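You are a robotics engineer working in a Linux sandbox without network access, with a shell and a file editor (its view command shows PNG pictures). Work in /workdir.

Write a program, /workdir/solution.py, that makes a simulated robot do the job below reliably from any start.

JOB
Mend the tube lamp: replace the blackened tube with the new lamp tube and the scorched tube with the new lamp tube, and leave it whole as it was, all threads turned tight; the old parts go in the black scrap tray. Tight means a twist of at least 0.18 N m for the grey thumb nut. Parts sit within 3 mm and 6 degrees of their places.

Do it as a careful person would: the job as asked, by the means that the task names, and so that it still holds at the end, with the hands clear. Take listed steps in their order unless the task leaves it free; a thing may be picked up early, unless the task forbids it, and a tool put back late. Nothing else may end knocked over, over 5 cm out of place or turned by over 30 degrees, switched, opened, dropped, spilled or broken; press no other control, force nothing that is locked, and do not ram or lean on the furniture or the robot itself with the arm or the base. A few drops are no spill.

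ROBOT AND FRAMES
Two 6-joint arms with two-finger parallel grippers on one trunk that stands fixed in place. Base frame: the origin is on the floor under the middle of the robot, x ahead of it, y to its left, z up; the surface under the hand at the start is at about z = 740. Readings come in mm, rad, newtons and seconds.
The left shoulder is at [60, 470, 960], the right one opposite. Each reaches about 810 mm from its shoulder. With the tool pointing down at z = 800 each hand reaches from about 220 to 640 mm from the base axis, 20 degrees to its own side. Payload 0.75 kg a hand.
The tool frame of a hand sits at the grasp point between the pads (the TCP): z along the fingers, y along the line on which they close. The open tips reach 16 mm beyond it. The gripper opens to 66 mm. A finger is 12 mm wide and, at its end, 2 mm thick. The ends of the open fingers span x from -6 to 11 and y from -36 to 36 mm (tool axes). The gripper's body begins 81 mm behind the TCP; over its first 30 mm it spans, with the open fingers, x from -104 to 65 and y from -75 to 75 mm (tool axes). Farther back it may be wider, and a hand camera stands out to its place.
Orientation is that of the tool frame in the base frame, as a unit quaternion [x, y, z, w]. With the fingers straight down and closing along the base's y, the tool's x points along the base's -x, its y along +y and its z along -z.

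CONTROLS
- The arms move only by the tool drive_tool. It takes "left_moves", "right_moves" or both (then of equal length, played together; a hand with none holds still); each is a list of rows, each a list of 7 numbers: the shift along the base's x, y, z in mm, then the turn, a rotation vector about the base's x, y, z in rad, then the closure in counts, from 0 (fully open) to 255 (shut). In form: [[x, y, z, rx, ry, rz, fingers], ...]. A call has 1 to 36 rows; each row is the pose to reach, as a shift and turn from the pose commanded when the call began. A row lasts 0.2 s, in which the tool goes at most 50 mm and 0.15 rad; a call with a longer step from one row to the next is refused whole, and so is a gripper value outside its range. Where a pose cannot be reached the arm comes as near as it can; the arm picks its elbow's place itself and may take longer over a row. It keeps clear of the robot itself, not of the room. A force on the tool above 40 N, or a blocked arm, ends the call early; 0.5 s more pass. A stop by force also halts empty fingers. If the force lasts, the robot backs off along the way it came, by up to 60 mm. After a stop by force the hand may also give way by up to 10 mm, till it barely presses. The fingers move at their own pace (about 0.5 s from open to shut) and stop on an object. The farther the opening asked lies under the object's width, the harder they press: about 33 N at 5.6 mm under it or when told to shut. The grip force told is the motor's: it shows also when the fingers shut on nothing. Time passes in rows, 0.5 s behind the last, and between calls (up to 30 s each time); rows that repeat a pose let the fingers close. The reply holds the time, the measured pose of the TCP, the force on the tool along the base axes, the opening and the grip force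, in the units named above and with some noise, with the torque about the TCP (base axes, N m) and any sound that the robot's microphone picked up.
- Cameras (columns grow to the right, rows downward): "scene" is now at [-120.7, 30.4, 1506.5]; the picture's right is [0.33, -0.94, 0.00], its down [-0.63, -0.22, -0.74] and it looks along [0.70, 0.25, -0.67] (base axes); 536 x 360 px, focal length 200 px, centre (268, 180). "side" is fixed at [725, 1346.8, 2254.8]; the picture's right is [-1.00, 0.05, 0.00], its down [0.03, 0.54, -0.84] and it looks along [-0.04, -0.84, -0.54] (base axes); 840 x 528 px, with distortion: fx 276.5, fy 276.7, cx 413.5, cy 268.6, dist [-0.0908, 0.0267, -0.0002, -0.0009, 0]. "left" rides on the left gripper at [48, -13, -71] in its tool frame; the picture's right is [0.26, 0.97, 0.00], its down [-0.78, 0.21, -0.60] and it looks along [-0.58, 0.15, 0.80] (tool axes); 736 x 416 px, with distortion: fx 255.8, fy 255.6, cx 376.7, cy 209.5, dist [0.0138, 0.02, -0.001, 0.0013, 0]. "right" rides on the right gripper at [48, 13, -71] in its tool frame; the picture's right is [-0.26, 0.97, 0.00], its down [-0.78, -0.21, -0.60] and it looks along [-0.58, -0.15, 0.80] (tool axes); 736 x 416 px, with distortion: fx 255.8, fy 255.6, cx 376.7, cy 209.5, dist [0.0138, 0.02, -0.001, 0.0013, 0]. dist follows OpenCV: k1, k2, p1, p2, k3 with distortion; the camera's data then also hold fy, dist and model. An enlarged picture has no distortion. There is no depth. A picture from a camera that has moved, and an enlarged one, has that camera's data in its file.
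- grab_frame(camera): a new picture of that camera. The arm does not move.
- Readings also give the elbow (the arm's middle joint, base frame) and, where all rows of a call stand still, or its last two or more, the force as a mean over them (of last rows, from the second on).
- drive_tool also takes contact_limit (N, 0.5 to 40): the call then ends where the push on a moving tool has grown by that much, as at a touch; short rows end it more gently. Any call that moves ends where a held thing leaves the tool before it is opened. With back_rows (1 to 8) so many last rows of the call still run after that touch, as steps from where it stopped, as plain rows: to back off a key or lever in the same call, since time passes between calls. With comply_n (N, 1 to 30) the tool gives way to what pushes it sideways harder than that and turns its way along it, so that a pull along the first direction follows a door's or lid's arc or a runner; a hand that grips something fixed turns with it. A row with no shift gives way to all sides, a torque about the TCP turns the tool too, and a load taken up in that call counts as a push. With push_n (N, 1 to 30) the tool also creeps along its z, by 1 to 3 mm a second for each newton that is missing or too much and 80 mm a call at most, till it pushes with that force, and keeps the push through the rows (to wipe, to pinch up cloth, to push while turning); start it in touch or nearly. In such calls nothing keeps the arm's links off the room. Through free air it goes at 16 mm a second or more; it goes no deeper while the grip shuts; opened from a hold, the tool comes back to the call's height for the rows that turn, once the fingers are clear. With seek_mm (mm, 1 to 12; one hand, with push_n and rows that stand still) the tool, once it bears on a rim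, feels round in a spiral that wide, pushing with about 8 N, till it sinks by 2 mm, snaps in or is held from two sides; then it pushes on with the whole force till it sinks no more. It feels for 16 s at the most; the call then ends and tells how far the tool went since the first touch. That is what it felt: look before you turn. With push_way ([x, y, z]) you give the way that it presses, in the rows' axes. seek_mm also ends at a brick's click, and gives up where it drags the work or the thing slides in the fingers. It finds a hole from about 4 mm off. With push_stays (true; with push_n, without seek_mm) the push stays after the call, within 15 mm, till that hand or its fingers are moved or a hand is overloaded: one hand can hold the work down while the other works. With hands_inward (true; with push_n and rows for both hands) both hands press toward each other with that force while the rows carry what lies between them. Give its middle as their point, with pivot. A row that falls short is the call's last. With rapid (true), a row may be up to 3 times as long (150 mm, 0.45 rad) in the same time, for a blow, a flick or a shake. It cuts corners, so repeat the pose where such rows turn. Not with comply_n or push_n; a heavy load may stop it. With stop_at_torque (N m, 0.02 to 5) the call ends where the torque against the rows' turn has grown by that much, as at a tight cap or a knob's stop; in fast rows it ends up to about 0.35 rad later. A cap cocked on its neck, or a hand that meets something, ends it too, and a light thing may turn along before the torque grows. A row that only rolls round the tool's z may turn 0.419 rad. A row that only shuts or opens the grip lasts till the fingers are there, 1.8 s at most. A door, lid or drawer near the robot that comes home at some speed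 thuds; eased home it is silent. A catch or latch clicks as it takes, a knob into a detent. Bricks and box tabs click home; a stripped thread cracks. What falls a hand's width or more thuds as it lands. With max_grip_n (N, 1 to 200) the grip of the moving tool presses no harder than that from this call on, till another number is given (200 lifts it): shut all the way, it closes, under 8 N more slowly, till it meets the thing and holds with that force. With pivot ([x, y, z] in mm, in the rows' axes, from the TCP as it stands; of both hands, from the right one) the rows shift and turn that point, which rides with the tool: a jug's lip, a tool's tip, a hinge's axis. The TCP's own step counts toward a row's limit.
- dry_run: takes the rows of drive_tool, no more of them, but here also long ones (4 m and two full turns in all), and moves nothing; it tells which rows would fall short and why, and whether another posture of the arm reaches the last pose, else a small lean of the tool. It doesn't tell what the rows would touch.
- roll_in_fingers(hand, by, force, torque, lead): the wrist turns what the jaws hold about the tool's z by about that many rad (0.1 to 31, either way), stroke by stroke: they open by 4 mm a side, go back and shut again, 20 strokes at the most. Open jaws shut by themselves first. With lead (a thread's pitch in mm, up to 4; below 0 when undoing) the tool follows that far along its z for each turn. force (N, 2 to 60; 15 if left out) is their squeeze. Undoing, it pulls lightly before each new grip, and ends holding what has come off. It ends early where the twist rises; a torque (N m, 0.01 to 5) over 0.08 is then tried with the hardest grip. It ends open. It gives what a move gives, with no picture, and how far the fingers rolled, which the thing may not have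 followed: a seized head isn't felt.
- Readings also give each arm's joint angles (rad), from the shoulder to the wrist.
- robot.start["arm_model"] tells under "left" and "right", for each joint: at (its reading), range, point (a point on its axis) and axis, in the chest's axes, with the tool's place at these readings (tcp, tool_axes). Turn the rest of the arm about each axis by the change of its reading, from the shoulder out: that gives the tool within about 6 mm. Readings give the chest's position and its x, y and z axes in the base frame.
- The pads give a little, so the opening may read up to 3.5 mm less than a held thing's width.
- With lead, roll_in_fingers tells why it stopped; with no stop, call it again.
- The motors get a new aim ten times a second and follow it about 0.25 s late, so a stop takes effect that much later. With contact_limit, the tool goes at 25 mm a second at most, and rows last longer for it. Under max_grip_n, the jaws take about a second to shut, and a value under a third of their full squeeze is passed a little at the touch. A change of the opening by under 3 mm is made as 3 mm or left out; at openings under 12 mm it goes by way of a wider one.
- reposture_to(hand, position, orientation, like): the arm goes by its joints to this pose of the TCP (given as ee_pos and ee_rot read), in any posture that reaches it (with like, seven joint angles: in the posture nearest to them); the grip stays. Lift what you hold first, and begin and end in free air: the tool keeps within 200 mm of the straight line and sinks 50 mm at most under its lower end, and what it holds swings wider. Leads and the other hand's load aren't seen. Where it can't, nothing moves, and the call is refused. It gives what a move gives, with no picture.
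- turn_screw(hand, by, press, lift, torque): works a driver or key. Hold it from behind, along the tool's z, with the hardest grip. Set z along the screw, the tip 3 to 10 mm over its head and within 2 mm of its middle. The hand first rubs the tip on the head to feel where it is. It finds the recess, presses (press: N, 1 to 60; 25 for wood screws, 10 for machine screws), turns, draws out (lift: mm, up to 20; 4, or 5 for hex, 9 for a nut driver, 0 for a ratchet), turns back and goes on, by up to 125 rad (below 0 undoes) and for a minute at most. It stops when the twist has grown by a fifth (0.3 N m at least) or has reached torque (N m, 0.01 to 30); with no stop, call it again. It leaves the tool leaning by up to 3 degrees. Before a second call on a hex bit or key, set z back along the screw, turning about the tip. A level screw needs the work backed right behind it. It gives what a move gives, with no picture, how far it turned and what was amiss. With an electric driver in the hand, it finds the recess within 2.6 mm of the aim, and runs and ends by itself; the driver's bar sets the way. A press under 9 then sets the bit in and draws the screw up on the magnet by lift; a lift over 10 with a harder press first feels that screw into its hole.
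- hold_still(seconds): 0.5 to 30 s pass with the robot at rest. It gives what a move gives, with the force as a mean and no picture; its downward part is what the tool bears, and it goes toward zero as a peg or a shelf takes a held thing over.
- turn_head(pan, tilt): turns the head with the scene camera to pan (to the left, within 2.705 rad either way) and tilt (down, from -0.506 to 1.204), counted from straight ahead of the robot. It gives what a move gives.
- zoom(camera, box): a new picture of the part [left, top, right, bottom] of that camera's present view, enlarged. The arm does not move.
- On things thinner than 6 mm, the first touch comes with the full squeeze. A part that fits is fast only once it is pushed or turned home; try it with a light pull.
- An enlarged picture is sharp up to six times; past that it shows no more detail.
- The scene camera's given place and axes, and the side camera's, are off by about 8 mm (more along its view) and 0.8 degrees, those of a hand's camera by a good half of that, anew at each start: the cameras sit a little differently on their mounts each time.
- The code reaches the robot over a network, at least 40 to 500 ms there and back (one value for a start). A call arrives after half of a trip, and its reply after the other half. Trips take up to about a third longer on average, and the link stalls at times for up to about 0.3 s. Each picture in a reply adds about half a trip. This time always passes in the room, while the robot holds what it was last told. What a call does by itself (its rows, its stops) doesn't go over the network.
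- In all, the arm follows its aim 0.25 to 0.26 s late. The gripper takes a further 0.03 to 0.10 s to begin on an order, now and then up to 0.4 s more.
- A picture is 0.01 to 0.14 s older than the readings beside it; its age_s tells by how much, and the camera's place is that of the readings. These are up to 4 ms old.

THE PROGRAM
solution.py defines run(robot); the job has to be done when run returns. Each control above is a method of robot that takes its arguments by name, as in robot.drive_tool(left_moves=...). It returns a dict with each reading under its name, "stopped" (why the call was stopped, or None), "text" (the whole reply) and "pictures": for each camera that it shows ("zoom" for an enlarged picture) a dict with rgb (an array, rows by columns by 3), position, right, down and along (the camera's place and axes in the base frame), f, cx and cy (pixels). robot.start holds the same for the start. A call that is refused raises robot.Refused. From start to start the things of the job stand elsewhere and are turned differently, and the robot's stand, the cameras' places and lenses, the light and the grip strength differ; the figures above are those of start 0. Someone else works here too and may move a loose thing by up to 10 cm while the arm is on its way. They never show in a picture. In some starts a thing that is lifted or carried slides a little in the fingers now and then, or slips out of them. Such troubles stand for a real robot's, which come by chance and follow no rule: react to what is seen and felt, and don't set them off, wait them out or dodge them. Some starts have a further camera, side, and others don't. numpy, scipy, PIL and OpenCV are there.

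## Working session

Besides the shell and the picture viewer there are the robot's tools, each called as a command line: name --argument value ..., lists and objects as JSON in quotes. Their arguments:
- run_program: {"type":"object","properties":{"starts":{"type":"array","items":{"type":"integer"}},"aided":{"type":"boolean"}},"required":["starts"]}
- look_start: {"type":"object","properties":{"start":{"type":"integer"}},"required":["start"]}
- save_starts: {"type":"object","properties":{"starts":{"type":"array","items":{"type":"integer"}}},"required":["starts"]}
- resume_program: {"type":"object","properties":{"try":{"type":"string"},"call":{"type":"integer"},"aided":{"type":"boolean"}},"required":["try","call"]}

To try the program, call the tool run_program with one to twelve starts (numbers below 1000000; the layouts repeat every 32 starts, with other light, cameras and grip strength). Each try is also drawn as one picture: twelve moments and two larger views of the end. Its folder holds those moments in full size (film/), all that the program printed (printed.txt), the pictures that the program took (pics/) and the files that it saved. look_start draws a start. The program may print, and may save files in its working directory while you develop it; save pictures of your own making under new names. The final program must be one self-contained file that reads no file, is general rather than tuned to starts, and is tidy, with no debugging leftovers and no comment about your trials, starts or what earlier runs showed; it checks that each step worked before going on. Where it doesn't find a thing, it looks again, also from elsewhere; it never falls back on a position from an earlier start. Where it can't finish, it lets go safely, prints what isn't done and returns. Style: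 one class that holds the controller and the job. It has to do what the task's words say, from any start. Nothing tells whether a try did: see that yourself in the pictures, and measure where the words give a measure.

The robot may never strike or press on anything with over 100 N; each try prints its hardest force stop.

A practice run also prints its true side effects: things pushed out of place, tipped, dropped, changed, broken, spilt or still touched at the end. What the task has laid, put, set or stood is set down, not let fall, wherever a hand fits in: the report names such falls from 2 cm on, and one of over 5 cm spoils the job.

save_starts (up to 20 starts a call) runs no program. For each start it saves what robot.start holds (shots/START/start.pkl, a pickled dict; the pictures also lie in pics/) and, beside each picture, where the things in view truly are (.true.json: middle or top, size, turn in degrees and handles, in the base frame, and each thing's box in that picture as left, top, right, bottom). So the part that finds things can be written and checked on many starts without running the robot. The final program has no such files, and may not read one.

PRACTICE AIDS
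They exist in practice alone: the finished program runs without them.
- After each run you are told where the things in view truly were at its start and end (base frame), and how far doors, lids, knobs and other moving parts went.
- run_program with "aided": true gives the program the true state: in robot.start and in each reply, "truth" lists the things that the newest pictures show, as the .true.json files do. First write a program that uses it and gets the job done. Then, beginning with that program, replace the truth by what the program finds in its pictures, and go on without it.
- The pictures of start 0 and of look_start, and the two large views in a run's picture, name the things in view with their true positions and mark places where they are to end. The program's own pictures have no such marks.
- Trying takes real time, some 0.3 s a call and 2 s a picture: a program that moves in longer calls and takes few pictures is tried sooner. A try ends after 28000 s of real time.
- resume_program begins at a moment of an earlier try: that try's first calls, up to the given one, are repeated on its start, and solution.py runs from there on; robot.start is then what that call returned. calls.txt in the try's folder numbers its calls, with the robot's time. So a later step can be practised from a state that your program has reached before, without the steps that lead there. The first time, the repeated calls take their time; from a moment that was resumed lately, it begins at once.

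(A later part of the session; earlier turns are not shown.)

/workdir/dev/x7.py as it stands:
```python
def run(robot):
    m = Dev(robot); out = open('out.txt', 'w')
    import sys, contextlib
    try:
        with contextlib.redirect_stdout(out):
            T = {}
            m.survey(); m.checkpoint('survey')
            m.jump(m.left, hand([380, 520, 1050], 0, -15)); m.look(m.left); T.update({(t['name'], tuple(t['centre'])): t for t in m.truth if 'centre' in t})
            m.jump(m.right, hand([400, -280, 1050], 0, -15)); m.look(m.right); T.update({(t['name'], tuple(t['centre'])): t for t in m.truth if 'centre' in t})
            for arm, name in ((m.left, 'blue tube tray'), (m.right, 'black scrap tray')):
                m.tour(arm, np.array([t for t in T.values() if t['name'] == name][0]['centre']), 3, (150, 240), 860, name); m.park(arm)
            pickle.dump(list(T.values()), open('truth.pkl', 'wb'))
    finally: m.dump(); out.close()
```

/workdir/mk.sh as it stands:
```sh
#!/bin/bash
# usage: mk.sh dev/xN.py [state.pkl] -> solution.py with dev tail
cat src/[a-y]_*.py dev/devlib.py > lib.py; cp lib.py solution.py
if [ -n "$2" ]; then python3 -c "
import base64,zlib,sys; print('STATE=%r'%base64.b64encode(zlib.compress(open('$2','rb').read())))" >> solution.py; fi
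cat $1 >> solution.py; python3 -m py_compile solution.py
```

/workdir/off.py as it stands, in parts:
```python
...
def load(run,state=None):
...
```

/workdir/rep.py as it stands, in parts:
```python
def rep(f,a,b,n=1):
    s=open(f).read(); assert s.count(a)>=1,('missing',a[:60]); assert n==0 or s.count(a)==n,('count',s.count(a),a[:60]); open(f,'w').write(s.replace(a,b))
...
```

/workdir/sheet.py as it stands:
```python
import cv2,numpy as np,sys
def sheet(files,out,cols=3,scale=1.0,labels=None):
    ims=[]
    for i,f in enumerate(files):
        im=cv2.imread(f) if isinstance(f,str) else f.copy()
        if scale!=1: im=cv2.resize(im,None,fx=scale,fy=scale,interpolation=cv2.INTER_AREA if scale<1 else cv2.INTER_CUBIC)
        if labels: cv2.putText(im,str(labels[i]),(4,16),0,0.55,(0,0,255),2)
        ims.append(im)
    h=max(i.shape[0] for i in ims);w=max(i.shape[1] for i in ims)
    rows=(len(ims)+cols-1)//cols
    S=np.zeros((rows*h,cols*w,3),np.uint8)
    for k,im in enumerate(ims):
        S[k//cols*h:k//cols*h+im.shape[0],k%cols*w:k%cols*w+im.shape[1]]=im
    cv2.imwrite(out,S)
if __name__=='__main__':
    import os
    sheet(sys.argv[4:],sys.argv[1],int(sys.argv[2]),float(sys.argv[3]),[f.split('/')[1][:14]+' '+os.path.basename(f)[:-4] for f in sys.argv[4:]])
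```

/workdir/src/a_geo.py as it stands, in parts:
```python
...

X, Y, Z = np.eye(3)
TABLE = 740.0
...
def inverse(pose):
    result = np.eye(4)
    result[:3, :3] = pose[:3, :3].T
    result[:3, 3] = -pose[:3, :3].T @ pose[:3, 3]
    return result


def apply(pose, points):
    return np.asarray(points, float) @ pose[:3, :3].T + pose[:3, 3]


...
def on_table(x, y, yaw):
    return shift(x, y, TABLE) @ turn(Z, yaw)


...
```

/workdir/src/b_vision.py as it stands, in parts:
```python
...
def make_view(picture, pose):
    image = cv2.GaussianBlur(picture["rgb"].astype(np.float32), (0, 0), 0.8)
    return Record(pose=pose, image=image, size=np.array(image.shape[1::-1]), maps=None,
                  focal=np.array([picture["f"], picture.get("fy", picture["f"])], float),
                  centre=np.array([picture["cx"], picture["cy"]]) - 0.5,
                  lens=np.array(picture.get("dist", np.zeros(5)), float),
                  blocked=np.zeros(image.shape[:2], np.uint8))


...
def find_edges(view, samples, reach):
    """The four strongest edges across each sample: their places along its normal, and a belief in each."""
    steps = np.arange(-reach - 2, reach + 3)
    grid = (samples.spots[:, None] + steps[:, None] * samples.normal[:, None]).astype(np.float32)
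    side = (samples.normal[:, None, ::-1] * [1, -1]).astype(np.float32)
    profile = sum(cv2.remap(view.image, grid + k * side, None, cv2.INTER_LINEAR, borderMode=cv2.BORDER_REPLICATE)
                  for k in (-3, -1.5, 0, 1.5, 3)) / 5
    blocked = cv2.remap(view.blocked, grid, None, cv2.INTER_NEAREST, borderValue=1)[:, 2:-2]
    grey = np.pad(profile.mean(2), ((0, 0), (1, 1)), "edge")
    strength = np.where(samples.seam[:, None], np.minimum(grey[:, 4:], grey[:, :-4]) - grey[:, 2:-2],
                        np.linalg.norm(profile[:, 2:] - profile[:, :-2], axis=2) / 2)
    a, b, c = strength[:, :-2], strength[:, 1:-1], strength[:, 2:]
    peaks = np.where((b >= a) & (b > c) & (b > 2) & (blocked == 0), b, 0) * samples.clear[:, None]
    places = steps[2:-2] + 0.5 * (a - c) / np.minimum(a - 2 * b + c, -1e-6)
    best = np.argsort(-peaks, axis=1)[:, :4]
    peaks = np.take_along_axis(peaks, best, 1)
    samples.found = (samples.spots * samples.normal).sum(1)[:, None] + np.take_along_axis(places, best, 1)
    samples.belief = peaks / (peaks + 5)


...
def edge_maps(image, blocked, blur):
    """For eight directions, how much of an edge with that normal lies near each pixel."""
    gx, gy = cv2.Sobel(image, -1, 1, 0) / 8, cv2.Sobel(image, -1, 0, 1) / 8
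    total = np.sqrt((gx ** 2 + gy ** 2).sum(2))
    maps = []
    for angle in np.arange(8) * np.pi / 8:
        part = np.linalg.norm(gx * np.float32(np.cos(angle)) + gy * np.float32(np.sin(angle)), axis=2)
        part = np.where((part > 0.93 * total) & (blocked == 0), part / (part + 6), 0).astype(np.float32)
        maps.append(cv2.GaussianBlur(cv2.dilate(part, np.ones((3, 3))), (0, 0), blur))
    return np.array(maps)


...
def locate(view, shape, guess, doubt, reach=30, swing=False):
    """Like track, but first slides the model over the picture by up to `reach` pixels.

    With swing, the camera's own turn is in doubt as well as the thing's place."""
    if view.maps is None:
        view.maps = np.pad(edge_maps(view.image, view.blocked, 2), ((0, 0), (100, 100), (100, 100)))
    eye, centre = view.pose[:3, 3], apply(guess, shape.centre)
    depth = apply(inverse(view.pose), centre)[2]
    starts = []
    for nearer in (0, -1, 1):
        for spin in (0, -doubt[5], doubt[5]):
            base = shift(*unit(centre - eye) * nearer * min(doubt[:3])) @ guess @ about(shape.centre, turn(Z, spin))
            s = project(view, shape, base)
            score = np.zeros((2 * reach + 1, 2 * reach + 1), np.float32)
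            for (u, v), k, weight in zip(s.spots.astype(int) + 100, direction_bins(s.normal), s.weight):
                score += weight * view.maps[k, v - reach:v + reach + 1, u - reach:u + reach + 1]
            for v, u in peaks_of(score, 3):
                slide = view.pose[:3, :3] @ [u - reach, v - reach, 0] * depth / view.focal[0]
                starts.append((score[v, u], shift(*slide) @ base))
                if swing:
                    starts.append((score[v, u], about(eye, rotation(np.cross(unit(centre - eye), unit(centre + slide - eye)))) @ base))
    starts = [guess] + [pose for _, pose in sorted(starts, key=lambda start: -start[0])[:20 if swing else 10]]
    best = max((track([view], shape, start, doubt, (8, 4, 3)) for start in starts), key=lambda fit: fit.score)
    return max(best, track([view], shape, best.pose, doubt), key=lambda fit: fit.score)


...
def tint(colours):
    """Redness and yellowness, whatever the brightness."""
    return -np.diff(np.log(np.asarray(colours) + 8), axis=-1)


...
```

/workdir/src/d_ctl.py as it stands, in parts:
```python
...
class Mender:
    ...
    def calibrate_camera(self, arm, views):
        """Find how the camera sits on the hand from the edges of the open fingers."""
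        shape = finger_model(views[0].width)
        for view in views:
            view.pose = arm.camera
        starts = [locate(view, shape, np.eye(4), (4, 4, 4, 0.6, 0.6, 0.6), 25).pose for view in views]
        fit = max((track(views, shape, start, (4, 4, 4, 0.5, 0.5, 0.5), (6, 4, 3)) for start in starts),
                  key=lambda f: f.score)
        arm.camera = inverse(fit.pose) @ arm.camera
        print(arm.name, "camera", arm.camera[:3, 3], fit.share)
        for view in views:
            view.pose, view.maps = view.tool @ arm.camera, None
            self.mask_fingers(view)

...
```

run_program --starts '[32,34,36,37,39,43,48,52,54,58,60,62]' --aided true

```text
start 32: the program ran to its end; ended at 137 s after 68 calls; force stops 0; side effects: none; picture: runs/024_start32/film.png
truly, at the start (base frame, mm): tube lamp middle [444.0, 79.0, 799.0], turned -109.0 degrees; lamp hood middle [413.0, 90.0, 851.0], turned -109.0 degrees; lamp tube middle [414.0, 632.0, 762.0], turned -89.0 degrees; lamp tube middle [415.0, 574.0, 762.0], turned -89.0 degrees; grey thumb nut middle [452.0, 205.0, 855.0], turned -109.0 degrees; grey thumb nut middle [374.0, -26.0, 855.0], turned -109.0 degrees; black scrap tray top [549.0, -220.0, 744.0], turned -63.0 degrees; black scrap tray middle [549.0, -220.0, 755.0], turned -63.0 degrees
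truly, at the end (base frame, mm): tube lamp middle [444.0, 79.0, 799.0], turned -109.0 degrees; lamp hood middle [413.0, 90.0, 851.0], turned -109.0 degrees; lamp tube middle [414.0, 632.0, 762.0], turned -89.0 degrees; lamp tube middle [415.0, 574.0, 762.0], turned -89.0 degrees; grey thumb nut middle [452.0, 205.0, 855.0], turned -109.0 degrees; grey thumb nut middle [374.0, -26.0, 855.0], turned -109.0 degrees; black scrap tray top [549.0, -220.0, 744.0], turned -63.0 degrees; blue tube tray middle [418.0, 603.0, 752.0], turned -89.0 degrees

start 34: the program ran to its end; ended at 174 s after 68 calls; force stops 0; side effects: none; picture: runs/024_start34/film.png
truly, at the start (base frame, mm): tube lamp middle [378.0, 172.0, 799.0], turned -93.0 degrees; lamp hood middle [345.0, 174.0, 851.0], turned -93.0 degrees; lamp tube middle [398.0, 477.0, 762.0], turned -90.0 degrees; lamp tube middle [398.0, 419.0, 762.0], turned -90.0 degrees; grey thumb nut middle [351.0, 296.0, 855.0], turned -93.0 degrees; grey thumb nut middle [338.0, 52.0, 855.0], turned -93.0 degrees; black scrap tray top [423.0, -295.0, 744.0], turned -120.0 degrees; blue tube tray middle [401.0, 448.0, 752.0], turned -90.0 degrees; black scrap tray middle [423.0, -295.0, 755.0], turned -120.0 degrees; tube lamp leaflet middle [680.0, 130.0, 873.0], turned -86.0 degrees; pink staff t-shirt middle [734.0, 546.0, 789.0], its own corners (two of the hem, then the upper outer ends) [[858.0, 551.0, 753.0], [723.0, 549.0, 745.0], [835.0, 621.0, 745.0], [808.0, 484.0, 745.0]], the middle of its top edge [597.0, 576.0, 746.0], 12% lying open
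truly, at the end (base frame, mm): tube lamp middle [378.0, 172.0, 799.0], turned -93.0 degrees; lamp hood middle [345.0, 174.0, 851.0], turned -93.0 degrees; lamp tube middle [398.0, 477.0, 762.0], turned -90.0 degrees; lamp tube middle [398.0, 419.0, 762.0], turned -90.0 degrees; grey thumb nut middle [351.0, 296.0, 855.0], turned -93.0 degrees; grey thumb nut middle [338.0, 52.0, 855.0], turned -93.0 degrees; black scrap tray top [423.0, -295.0, 744.0], turned -120.0 degrees; blue tube tray middle [401.0, 448.0, 752.0], turned -90.0 degrees; black scrap tray middle [423.0, -295.0, 755.0], turned -120.0 degrees

start 36: the program did not end by itself; ended at 73 s after 49 calls; force stops 0; side effects: none; picture: runs/024_start36/film.png
truly, at the start (base frame, mm): tube lamp middle [420.0, 34.0, 799.0], turned -89.0 degrees; lamp hood middle [387.0, 33.0, 851.0], turned -89.0 degrees; lamp tube middle [443.0, 624.0, 762.0], turned -122.0 degrees; lamp tube middle [412.0, 575.0, 762.0], turned -122.0 degrees; grey thumb nut middle [384.0, 155.0, 855.0], turned -89.0 degrees; grey thumb nut middle [389.0, -89.0, 855.0], turned -89.0 degrees; black scrap tray top [484.0, -189.0, 744.0], turned -91.0 degrees; black scrap tray middle [484.0, -189.0, 755.0], turned -91.0 degrees
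truly, at the end (base frame, mm): tube lamp middle [420.0, 34.0, 799.0], turned -89.0 degrees; lamp hood middle [387.0, 33.0, 851.0], turned -89.0 degrees; lamp tube middle [443.0, 624.0, 762.0], turned -122.0 degrees; lamp tube middle [412.0, 575.0, 762.0], turned -122.0 degrees; grey thumb nut middle [384.0, 155.0, 855.0], turned -89.0 degrees; grey thumb nut middle [389.0, -89.0, 855.0], turned -89.0 degrees; black scrap tray top [484.0, -189.0, 744.0], turned -91.0 degrees; black scrap tray middle [484.0, -189.0, 755.0], turned -91.0 degrees; blue tube tray middle [431.0, 598.0, 752.0], turned -122.0 degrees

start 37: the program ran to its end; ended at 113 s after 68 calls; force stops 0; side effects: none; picture: runs/024_start37/film.png
truly, at the start (base frame, mm): tube lamp middle [446.0, 111.0, 799.0], turned -72.0 degrees; lamp hood middle [415.0, 101.0, 851.0], turned -72.0 degrees; lamp tube middle [471.0, 531.0, 762.0], turned -74.0 degrees; lamp tube middle [487.0, 476.0, 762.0], turned -74.0 degrees; grey thumb nut middle [376.0, 217.0, 855.0], turned -72.0 degrees; grey thumb nut middle [453.0, -15.0, 855.0], turned -72.0 degrees; black scrap tray top [527.0, -261.0, 744.0], turned -98.0 degrees; black scrap tray middle [527.0, -261.0, 755.0], turned -98.0 degrees
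truly, at the end (base frame, mm): tube lamp middle [446.0, 111.0, 799.0], turned -72.0 degrees; lamp hood middle [415.0, 101.0, 851.0], turned -72.0 degrees; lamp tube middle [471.0, 531.0, 762.0], turned -74.0 degrees; lamp tube middle [487.0, 476.0, 762.0], turned -74.0 degrees; grey thumb nut middle [376.0, 217.0, 855.0], turned -72.0 degrees; grey thumb nut middle [453.0, -15.0, 855.0], turned -72.0 degrees; black scrap tray top [527.0, -261.0, 744.0], turned -98.0 degrees; blue tube tray middle [482.0, 504.0, 752.0], turned -74.0 degrees

start 39: the program ran to its end; ended at 131 s after 68 calls; force stops 0; side effects: none; picture: runs/024_start39/film.png
truly, at the start (base frame, mm): tube lamp middle [462.0, -77.0, 799.0], turned -89.0 degrees; lamp hood middle [429.0, -78.0, 851.0], turned -89.0 degrees; lamp tube middle [468.0, 530.0, 762.0], turned -107.0 degrees; lamp tube middle [451.0, 475.0, 762.0], turned -107.0 degrees; grey thumb nut middle [427.0, 44.0, 855.0], turned -89.0 degrees; grey thumb nut middle [432.0, -200.0, 855.0], turned -89.0 degrees; black scrap tray top [525.0, -326.0, 744.0], turned -76.0 degrees; black scrap tray middle [525.0, -326.0, 755.0], turned -76.0 degrees
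truly, at the end (base frame, mm): tube lamp middle [462.0, -77.0, 799.0], turned -89.0 degrees; lamp hood middle [429.0, -78.0, 851.0], turned -89.0 degrees; lamp tube middle [468.0, 530.0, 762.0], turned -107.0 degrees; lamp tube middle [451.0, 475.0, 762.0], turned -107.0 degrees; grey thumb nut middle [432.0, -200.0, 855.0], turned -89.0 degrees; black scrap tray top [525.0, -326.0, 744.0], turned -76.0 degrees; blue tube tray middle [463.0, 501.0, 752.0], turned -107.0 degrees
truly, parts that move: pink mailer left inner wall turns from 90 (shut) to 0 (open) degrees: 0 at the start, 0 to 0 on the way, 0 at the end

start 43: the program ran to its end; ended at 152 s after 68 calls; force stops 0; side effects: none; picture: runs/024_start43/film.png
truly, at the start (base frame, mm): tube lamp middle [465.0, 119.0, 799.0], turned -142.0 degrees; lamp hood middle [444.0, 145.0, 851.0], turned -142.0 degrees; lamp tube middle [524.0, 524.0, 762.0], turned -104.0 degrees; lamp tube middle [510.0, 468.0, 762.0], turned -104.0 degrees; grey thumb nut middle [540.0, 220.0, 855.0], turned -142.0 degrees; grey thumb nut middle [348.0, 70.0, 855.0], turned -142.0 degrees; black scrap tray top [532.0, -279.0, 744.0], turned -103.0 degrees
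truly, at the end (base frame, mm): tube lamp middle [465.0, 119.0, 799.0], turned -142.0 degrees; lamp hood middle [444.0, 145.0, 851.0], turned -142.0 degrees; lamp tube middle [524.0, 524.0, 762.0], turned -104.0 degrees; lamp tube middle [510.0, 468.0, 762.0], turned -104.0 degrees; grey thumb nut middle [540.0, 220.0, 855.0], turned -142.0 degrees; black scrap tray top [532.0, -279.0, 744.0], turned -103.0 degrees; blue tube tray middle [521.0, 495.0, 752.0], turned -104.0 degrees
truly, parts that move: pink mailer left inner wall turns from 90 (shut) to 0 (open) degrees: 0 at the start, 0 to 0 on the way, 0 at the end

start 48: the program crashed; ended at 72 s after 36 calls; force stops 0; side effects: none; picture: runs/024_start48/film.png
truly, at the start (base frame, mm): tube lamp middle [432.0, 111.0, 799.0], turned -125.0 degrees; lamp hood middle [405.0, 130.0, 851.0], turned -125.0 degrees; lamp tube middle [452.0, 671.0, 762.0], turned -92.0 degrees; lamp tube middle [450.0, 613.0, 762.0], turned -92.0 degrees; grey thumb nut middle [475.0, 230.0, 855.0], turned -125.0 degrees; grey thumb nut middle [335.0, 30.0, 855.0], turned -125.0 degrees; black scrap tray top [417.0, -186.0, 744.0], turned -65.0 degrees; black scrap tray middle [417.0, -186.0, 755.0], turned -65.0 degrees
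truly, at the end (base frame, mm): tube lamp middle [432.0, 111.0, 799.0], turned -125.0 degrees; lamp hood middle [405.0, 130.0, 851.0], turned -125.0 degrees; lamp tube middle [452.0, 671.0, 762.0], turned -92.0 degrees; lamp tube middle [450.0, 613.0, 762.0], turned -92.0 degrees; grey thumb nut middle [475.0, 230.0, 855.0], turned -125.0 degrees; grey thumb nut middle [335.0, 30.0, 855.0], turned -125.0 degrees; black scrap tray top [417.0, -186.0, 744.0], turned -65.0 degrees; blue tube tray middle [455.0, 642.0, 752.0], turned -92.0 degrees
Traceback (most recent call last):
  File "solution.py", line 1102, in run
    m.survey(); m.checkpoint('survey')
    ~~~~~~~~^^
  File "solution.py", line 830, in survey
    print(np.degrees(self.left.offsets), np.degrees(self.right.offsets), self.lamp[:2, 3], yaw_of(self.lamp), len(fixes), np.median(abs(res), 0) * 1.48)
                                                                                                                                        ^^^
UnboundLocalError: cannot access local variable 'res' where it is not associated with a value

start 52: the program ran to its end; ended at 116 s after 60 calls; force stops 0; side effects: none; picture: runs/024_start52/film.png
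truly, at the start (base frame, mm): tube lamp middle [439.0, 368.0, 799.0], turned -83.0 degrees; lamp hood middle [407.0, 364.0, 851.0], turned -83.0 degrees; lamp tube middle [438.0, 634.0, 762.0], turned -87.0 degrees; lamp tube middle [441.0, 576.0, 762.0], turned -87.0 degrees; grey thumb nut middle [393.0, 485.0, 855.0], turned -83.0 degrees; grey thumb nut middle [421.0, 243.0, 855.0], turned -83.0 degrees; black scrap tray top [448.0, -126.0, 744.0], turned -119.0 degrees; blue tube tray middle [443.0, 605.0, 752.0], turned -87.0 degrees
truly, at the end (base frame, mm): tube lamp middle [439.0, 368.0, 799.0], turned -83.0 degrees; lamp hood middle [407.0, 364.0, 851.0], turned -83.0 degrees; lamp tube middle [438.0, 634.0, 762.0], turned -87.0 degrees; lamp tube middle [441.0, 576.0, 762.0], turned -87.0 degrees; grey thumb nut middle [393.0, 485.0, 855.0], turned -83.0 degrees; grey thumb nut middle [421.0, 243.0, 855.0], turned -83.0 degrees; black scrap tray top [448.0, -126.0, 744.0], turned -119.0 degrees; blue tube tray middle [443.0, 605.0, 752.0], turned -87.0 degrees

start 54: the program did not end by itself; ended at 67 s after 47 calls; force stops 0; side effects: none; picture: runs/024_start54/film.png
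truly, at the start (base frame, mm): tube lamp middle [464.0, 203.0, 799.0], turned -65.0 degrees; lamp hood middle [434.0, 189.0, 851.0], turned -65.0 degrees; lamp tube middle [404.0, 578.0, 762.0], turned -95.0 degrees; lamp tube middle [399.0, 520.0, 762.0], turned -95.0 degrees; grey thumb nut middle [382.0, 300.0, 855.0], turned -65.0 degrees; grey thumb nut middle [486.0, 79.0, 855.0], turned -65.0 degrees; black scrap tray top [446.0, -193.0, 744.0], turned -107.0 degrees; black scrap tray middle [446.0, -193.0, 755.0], turned -107.0 degrees
truly, at the end (base frame, mm): tube lamp middle [464.0, 203.0, 799.0], turned -65.0 degrees; lamp hood middle [434.0, 189.0, 851.0], turned -65.0 degrees; lamp tube middle [404.0, 578.0, 762.0], turned -95.0 degrees; lamp tube middle [399.0, 520.0, 762.0], turned -95.0 degrees; grey thumb nut middle [382.0, 300.0, 855.0], turned -65.0 degrees; grey thumb nut middle [486.0, 79.0, 855.0], turned -65.0 degrees; black scrap tray top [446.0, -193.0, 744.0], turned -107.0 degrees; blue tube tray middle [405.0, 549.0, 752.0], turned -95.0 degrees; black scrap tray middle [446.0, -193.0, 755.0], turned -107.0 degrees; tube lamp leaflet middle [760.0, 251.0, 873.0], turned -92.0 degrees

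start 58: the program crashed; ended at 103 s after 50 calls; force stops 0; side effects: none; picture: runs/024_start58/film.png
truly, at the start (base frame, mm): tube lamp middle [468.0, 71.0, 799.0], turned -68.0 degrees; lamp hood middle [438.0, 59.0, 851.0], turned -68.0 degrees; lamp tube middle [501.0, 535.0, 762.0], turned -114.0 degrees; lamp tube middle [477.0, 482.0, 762.0], turned -114.0 degrees; grey thumb nut middle [392.0, 172.0, 855.0], turned -68.0 degrees; grey thumb nut middle [483.0, -55.0, 855.0], turned -68.0 degrees; black scrap tray top [414.0, -325.0, 744.0], turned -102.0 degrees; black scrap tray middle [414.0, -325.0, 755.0], turned -102.0 degrees
truly, at the end (base frame, mm): tube lamp middle [468.0, 71.0, 799.0], turned -68.0 degrees; lamp hood middle [438.0, 59.0, 851.0], turned -68.0 degrees; lamp tube middle [501.0, 535.0, 762.0], turned -114.0 degrees; lamp tube middle [477.0, 482.0, 762.0], turned -114.0 degrees; grey thumb nut middle [392.0, 172.0, 855.0], turned -68.0 degrees; grey thumb nut middle [483.0, -55.0, 855.0], turned -68.0 degrees; black scrap tray top [414.0, -325.0, 744.0], turned -102.0 degrees; blue tube tray middle [492.0, 507.0, 752.0], turned -114.0 degrees; black scrap tray middle [414.0, -325.0, 755.0], turned -102.0 degrees
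Traceback (most recent call last):
  File "solution.py", line 1102, in run
    m.survey(); m.checkpoint('survey')
    ~~~~~~~~^^
  File "solution.py", line 830, in survey
    print(np.degrees(self.left.offsets), np.degrees(self.right.offsets), self.lamp[:2, 3], yaw_of(self.lamp), len(fixes), np.median(abs(res), 0) * 1.48)
                                                                                                                                        ^^^
UnboundLocalError: cannot access local variable 'res' where it is not associated with a value

start 60: the program ran to its end; ended at 107 s after 68 calls; force stops 0; side effects: none; picture: runs/024_start60/film.png
truly, at the start (base frame, mm): tube lamp middle [458.0, 104.0, 799.0], turned -36.0 degrees; lamp hood middle [438.0, 77.0, 851.0], turned -36.0 degrees; lamp tube middle [458.0, 473.0, 762.0], turned -93.0 degrees; lamp tube middle [454.0, 415.0, 762.0], turned -93.0 degrees; grey thumb nut middle [339.0, 149.0, 855.0], turned -36.0 degrees; grey thumb nut middle [537.0, 6.0, 855.0], turned -36.0 degrees; blue tube tray middle [460.0, 444.0, 752.0], turned -93.0 degrees
truly, at the end (base frame, mm): tube lamp middle [458.0, 104.0, 799.0], turned -36.0 degrees; lamp hood middle [438.0, 77.0, 851.0], turned -36.0 degrees; lamp tube middle [458.0, 473.0, 762.0], turned -93.0 degrees; lamp tube middle [454.0, 415.0, 762.0], turned -93.0 degrees; grey thumb nut middle [339.0, 149.0, 855.0], turned -36.0 degrees; black scrap tray top [500.0, -356.0, 744.0], turned -89.0 degrees; blue tube tray middle [460.0, 444.0, 752.0], turned -93.0 degrees; black scrap tray middle [500.0, -356.0, 755.0], turned -89.0 degrees
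truly, parts that move: pink mailer left inner wall turns from 90 (shut) to 0 (open) degrees: 0 at the start, 0 to 0 on the way, 0 at the end

start 62: the program did not end by itself; ended at 60 s after 44 calls; force stops 0; side effects: none; picture: runs/024_start62/film.png
truly, at the start (base frame, mm): tube lamp middle [478.0, 72.0, 799.0], turned -42.0 degrees; lamp hood middle [456.0, 47.0, 851.0], turned -42.0 degrees; lamp tube middle [483.0, 632.0, 762.0], turned -105.0 degrees; lamp tube middle [468.0, 575.0, 762.0], turned -105.0 degrees; grey thumb nut middle [366.0, 129.0, 855.0], turned -42.0 degrees; grey thumb nut middle [547.0, -34.0, 855.0], turned -42.0 degrees; black scrap tray top [484.0, -232.0, 744.0], turned -66.0 degrees; black scrap tray middle [484.0, -232.0, 755.0], turned -66.0 degrees
truly, at the end (base frame, mm): tube lamp middle [478.0, 72.0, 799.0], turned -42.0 degrees; lamp hood middle [456.0, 47.0, 851.0], turned -42.0 degrees; lamp tube middle [483.0, 632.0, 762.0], turned -105.0 degrees; lamp tube middle [468.0, 575.0, 762.0], turned -105.0 degrees; grey thumb nut middle [366.0, 129.0, 855.0], turned -42.0 degrees; grey thumb nut middle [547.0, -34.0, 855.0], turned -42.0 degrees; black scrap tray top [484.0, -232.0, 744.0], turned -66.0 degrees; black scrap tray middle [484.0, -232.0, 755.0], turned -66.0 degrees; blue tube tray middle [479.0, 603.0, 752.0], turned -105.0 degrees
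```

```bash
cd /workdir; for s in 32 34 37 39 43 48 52 58 60; do echo == $s; grep -v '^  \[' runs/024_start$s/out.txt | cut -c1-230; grep '^  \[' runs/024_start$s/out.txt | awk '{printf "%s ", $4}'; echo; done; tail -3 runs/024_start36/printed.txt; ls runs/024_start36
```

```text
== 32
left camera [ 48.96  -9.44 -70.52] 0.9976522340062675
right camera [ 46.77  13.32 -63.33] 0.9977688752594254
[(28, np.float64(0.49)), (29, np.float64(0.47)), (-14, np.float64(0.36)), (121, np.float64(0.79)), (-16, np.float64(0.33)), (-5, np.float64(0.41)), (-18, np.float64(0.36)), (-47, np.float64(0.27))]
[ 1.    0.47 -0.76 -0.22 -2.09  0.03] [-1.5   0.25 -0.1   0.41  2.17  0.24] [418.59  82.3 ] -109.5854585874328 15 [0.71 1.15 0.43 0.29 0.78 0.56]
CHECKPOINT survey 50 108.2
0.98 0.93 0.93 0.85 0.90 0.95 0.96 0.88 0.95 0.88 0.92 0.82 0.91 0.81 
== 34
left camera [ 44.97 -11.07 -68.61] 0.9896649661294852
right camera [ 46.86  18.26 -74.35] 1.0
[(22, np.float64(0.48)), (12, np.float64(0.43)), (166, np.float64(0.92)), (32, np.float64(0.49)), (-12, np.float64(0.36)), (-12, np.float64(0.35)), (2, np.float64(0.39)), (-8, np.float64(0.4))]
[ 0.57  0.22 -0.15 -0.23 -1.5   8.05] [-0.57  0.59 -0.97 -0.84  2.26 -0.81] [348.5 170.5] -93.41774585502428 15 [0.62 1.09 0.39 0.54 0.52 0.52]
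CHECKPOINT survey 50 132.4
0.96 0.93 0.86 0.94 0.93 0.92 0.92 0.89 0.96 0.87 0.89 0.90 0.95 0.88 
== 37
left camera [ 48.81 -16.08 -70.87] 0.9858131358815133
right camera [ 52.17  11.98 -78.56] 1.0
[(-6, np.float64(0.38)), (27, np.float64(0.47)), (125, np.float64(0.84)), (25, np.float64(0.48)), (-4, np.float64(0.39)), (-26, np.float64(0.31)), (6, np.float64(0.42)), (-15, np.float64(0.37))]
[-1.41 -0.12  0.12  3.47 -0.38 -2.03] [ 0.41  0.33 -0.55 -1.7  -0.19 -4.11] [418.    99.06] -71.47811201476475 15 [0.94 0.97 0.4  0.34 0.6  0.42]
CHECKPOINT survey 50 83.1
0.94 0.96 0.94 0.85 0.87 0.94 0.97 0.91 0.94 0.87 0.92 0.77 0.94 0.94 
== 39
left camera [ 52.72 -14.88 -78.11] 1.0
right camera [ 53.41  11.67 -66.42] 0.9905962456219575
[(-34, np.float64(0.28)), (-37, np.float64(0.28)), (11, np.float64(0.4)), (13, np.float64(0.43)), (156, np.float64(0.92)), (-33, np.float64(0.3)), (8, np.float64(0.42)), (117, np.float64(0.82))]
[-0.96 -0.21 -0.01  2.48  0.04  1.95] [-0.42  0.03 -0.03  0.93 -0.13 -0.64] [431.34 -78.34] -88.59765197137696 16 [1.41 0.86 0.53 0.58 0.4  0.42]
CHECKPOINT survey 50 93.2
0.95 0.87 0.92 0.90 0.80 0.96 0.93 0.96 0.91 0.92 0.82 0.82 0.93 0.92 
== 43
left camera [ 54.17 -14.17 -77.2 ] 0.9950246360436629
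right camera [ 56.93  20.6  -73.68] 0.9975040186655209
[(108, np.float64(0.87)), (-28, np.float64(0.32)), (-30, np.float64(0.3)), (67, np.float64(0.72)), (29, np.float64(0.61)), (-17, np.float64(0.32)), (40, np.float64(0.51)), (0, np.float64(0.39))]
[-1.4  -0.38  0.29  3.91  0.32  1.39] [-0.82 -0.1  -0.39  1.65  1.92 -1.64] [443.11 142.89] -142.28212906077883 16 [0.99 1.12 0.51 0.66 0.47 0.78]
CHECKPOINT survey 50 119.5
0.98 0.99 0.90 0.85 0.77 0.95 0.94 0.98 0.93 0.90 0.91 0.89 0.96 0.96 
== 48
left camera [ 45.71 -12.49 -64.49] 1.0000000000000002
right camera [ 49.07   7.29 -69.72] 0.9937418152005885
[(0, np.float64(0.38)), (22, np.float64(0.46)), (-6, np.float64(0.38)), (13, np.float64(0.45)), (1, np.float64(0.4)), (9, np.float64(0.45)), (-38, np.float64(0.29)), (7, np.float64(0.43))]
0.47 0.51 0.40 0.46 0.44 0.36 0.34 
== 52
left camera [ 53.21 -11.25 -65.75] 0.9999999999999999
right camera [ 46.61  10.53 -73.26] 0.9919766454672679
[(194, np.float64(0.97)), (45, np.float64(0.52)), (25, np.float64(0.46)), (20, np.float64(0.44)), (-16, np.float64(0.33)), (-43, np.float64(0.28)), (11, np.float64(0.45)), (9, np.float64(0.42))]
[-0.11  0.03 -0.06  0.62  0.38 -0.21] [ 0.75  0.83 -0.61 -3.37  0.26  0.86] [406.15 362.75] -83.46983330729245 11 [0.51 0.97 0.23 0.86 0.75 0.41]
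CHECKPOINT survey 42 84.8
0.95 0.90 0.90 0.87 0.96 0.92 0.95 0.90 0.89 0.90 
== 58
left camera [ 50.2  -14.34 -74.56] 0.9977664342166124
right camera [ 52.46  14.6  -69.9 ] 0.9952441862850784
[(1, np.float64(0.4)), (8, np.float64(0.41)), (37, np.float64(0.51)), (18, np.float64(0.46)), (-38, np.float64(0.28)), (-39, np.float64(0.27)), (-55, np.float64(0.25)), (-47, np.float64(0.26))]
0.42 0.42 0.53 0.42 0.45 0.38 0.38 0.37 0.41 0.40 0.45 0.46 0.48 0.39 
== 60
left camera [ 47.22 -13.28 -67.17] 1.0
right camera [ 47.38  10.78 -74.54] 0.995201519123959
[(14, np.float64(0.42)), (-12, np.float64(0.34)), (150, np.float64(0.88)), (18, np.float64(0.45)), (-32, np.float64(0.3)), (-32, np.float64(0.29)), (-40, np.float64(0.28)), (10, np.float64(0.43))]
[-0.88  0.47 -0.62 -0.17  3.28 -1.05] [ 1.19  0.32 -0.44 -1.37 -1.04  2.04] [435.84  81.53] -34.98226782598812 15 [0.81 0.74 0.53 0.46 0.69 0.21]
CHECKPOINT survey 50 78.4
0.96 0.96 0.81 0.96 0.94 0.95 0.96 0.97 0.93 0.76 0.87 0.79 0.94 0.91 
calls.txt
d0022_cal.jpg
d0024_cal.jpg
d0026_cal.jpg
d0028_cal.jpg
d0030_cal.jpg
d0032_cal.jpg
d0034_cal.jpg
d0037_cal.jpg
d0039_cal.jpg
d0041_cal.jpg
d0043_cal.jpg
d0045_cal.jpg
d0047_cal.jpg
film
film.png
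out.txt
pics
printed.txt
solution.py
```

```bash
cd /workdir && ./py - <<'E'
from off import *
ims=[];lab=[]
for run in ('024_start48','024_start58'):
    V,S=load(run)
    for v in V[:8]: ims.append(v.picture['rgb'][...,::-1].copy()); lab.append(v.n)
sheet(ims,'v/a.png',4,.62,lab)
E
```

```text
(no output)
```

View /workdir/v/a.png

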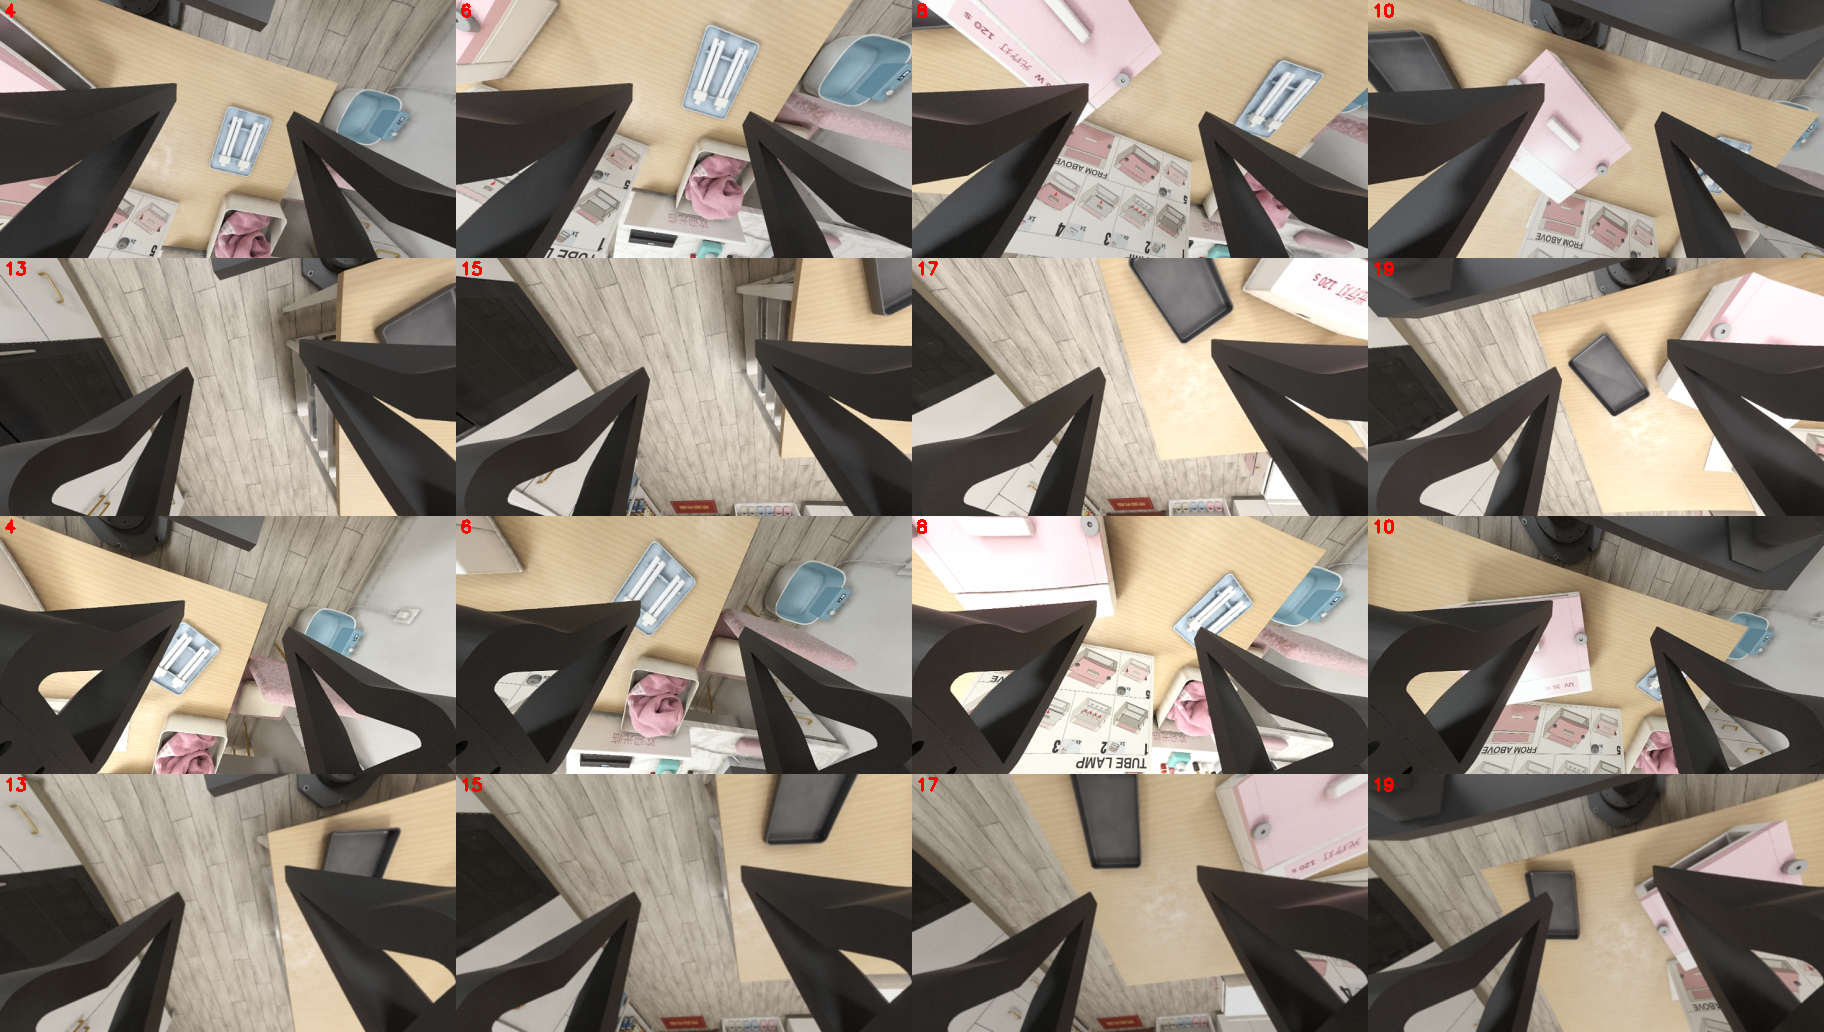

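```bash
cd /workdir && ./py - <<'E'
from rep import *
rep('src/b_vision.py','''cv2.GaussianBlur(picture["rgb"].astype(np.float32), (0, 0), 0.8)''','''cv2.GaussianBlur(np.ascontiguousarray(picture["rgb"], np.uint8), (0, 0), 0.8)''')
rep('src/b_vision.py',', maps=None,',',')
rep('src/b_vision.py','''    profile = sum(cv2.remap(view.image, grid + k * side, None, cv2.INTER_LINEAR, borderMode=cv2.BORDER_REPLICATE)
                  for k in (-3, -1.5, 0, 1.5, 3)) / 5''','''    profile = np.mean([cv2.remap(view.image, grid + k * side, None, cv2.INTER_LINEAR, borderMode=cv2.BORDER_REPLICATE)
                       for k in (-3, -1.5, 0, 1.5, 3)], axis=0, dtype=np.float32)''')
rep('src/b_vision.py','cv2.Sobel(image, -1, 1, 0) / 8, cv2.Sobel(image, -1, 0, 1) / 8','cv2.Sobel(image, cv2.CV_32F, 1, 0) / 8, cv2.Sobel(image, cv2.CV_32F, 0, 1) / 8')
rep('src/b_vision.py','''    if view.maps is None:
        view.maps = np.pad(edge_maps(view.image, view.blocked, 2), ((0, 0), (100, 100), (100, 100)))
''','''    maps = np.pad(edge_maps(view.image, view.blocked, 2), ((0, 0), (reach, reach), (reach, reach)))
''')
rep('src/b_vision.py','s.spots.astype(int) + 100','s.spots.astype(int) + reach')
rep('src/b_vision.py','view.maps[k,','maps[k,')
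rep('src/b_vision.py','np.log(np.asarray(colours) + 8)','np.log(np.asarray(colours) + 8.0)')
rep('src/d_ctl.py','view.pose, view.maps = view.tool @ arm.camera, None','view.pose = view.tool @ arm.camera')
rep('src/a_geo.py','''X, Y, Z = np.eye(3)''','''X, Y, Z = np.eye(3)''')
E
./mk.sh dev/x7.py; ./py - <<'E'
from off import *
ims=[];lab=[]
for run in ('024_start32','024_start37','024_start60'):
    V,S=load(run,'survey'); T=pickle.load(open(f'runs/{run}/truth.pkl','rb'))
    for name in ('blue tube tray','black scrap tray'):
        t=[t for t in T if t['name']==name][0]
        for v in [v for v in V if v.tag==name][:3:2]:
            ims.append(v.picture['rgb'][...,::-1].copy()); lab.append(v.n)
    print([(t['name'],apply(inverse(on_table(*b['centre'][:2],b['yaw'])),t['centre'])) for b in T if b['name']=='blue tube tray' for t in T if t['name']=='lamp tube'])
sheet(ims,'v/a.png',3,.85,lab)
E
```

```text
[('lamp tube', array([-29.07,  -3.49,  22.  ])), ('lamp tube', array([28.94, -3.51, 22.  ]))]
[('lamp tube', array([-28.99,  -3.13,  22.  ])), ('lamp tube', array([28.29, -2.91, 22.  ]))]
[('lamp tube', array([-28.86,  -3.52,  22.  ])), ('lamp tube', array([29.27, -4.47, 22.  ]))]
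```

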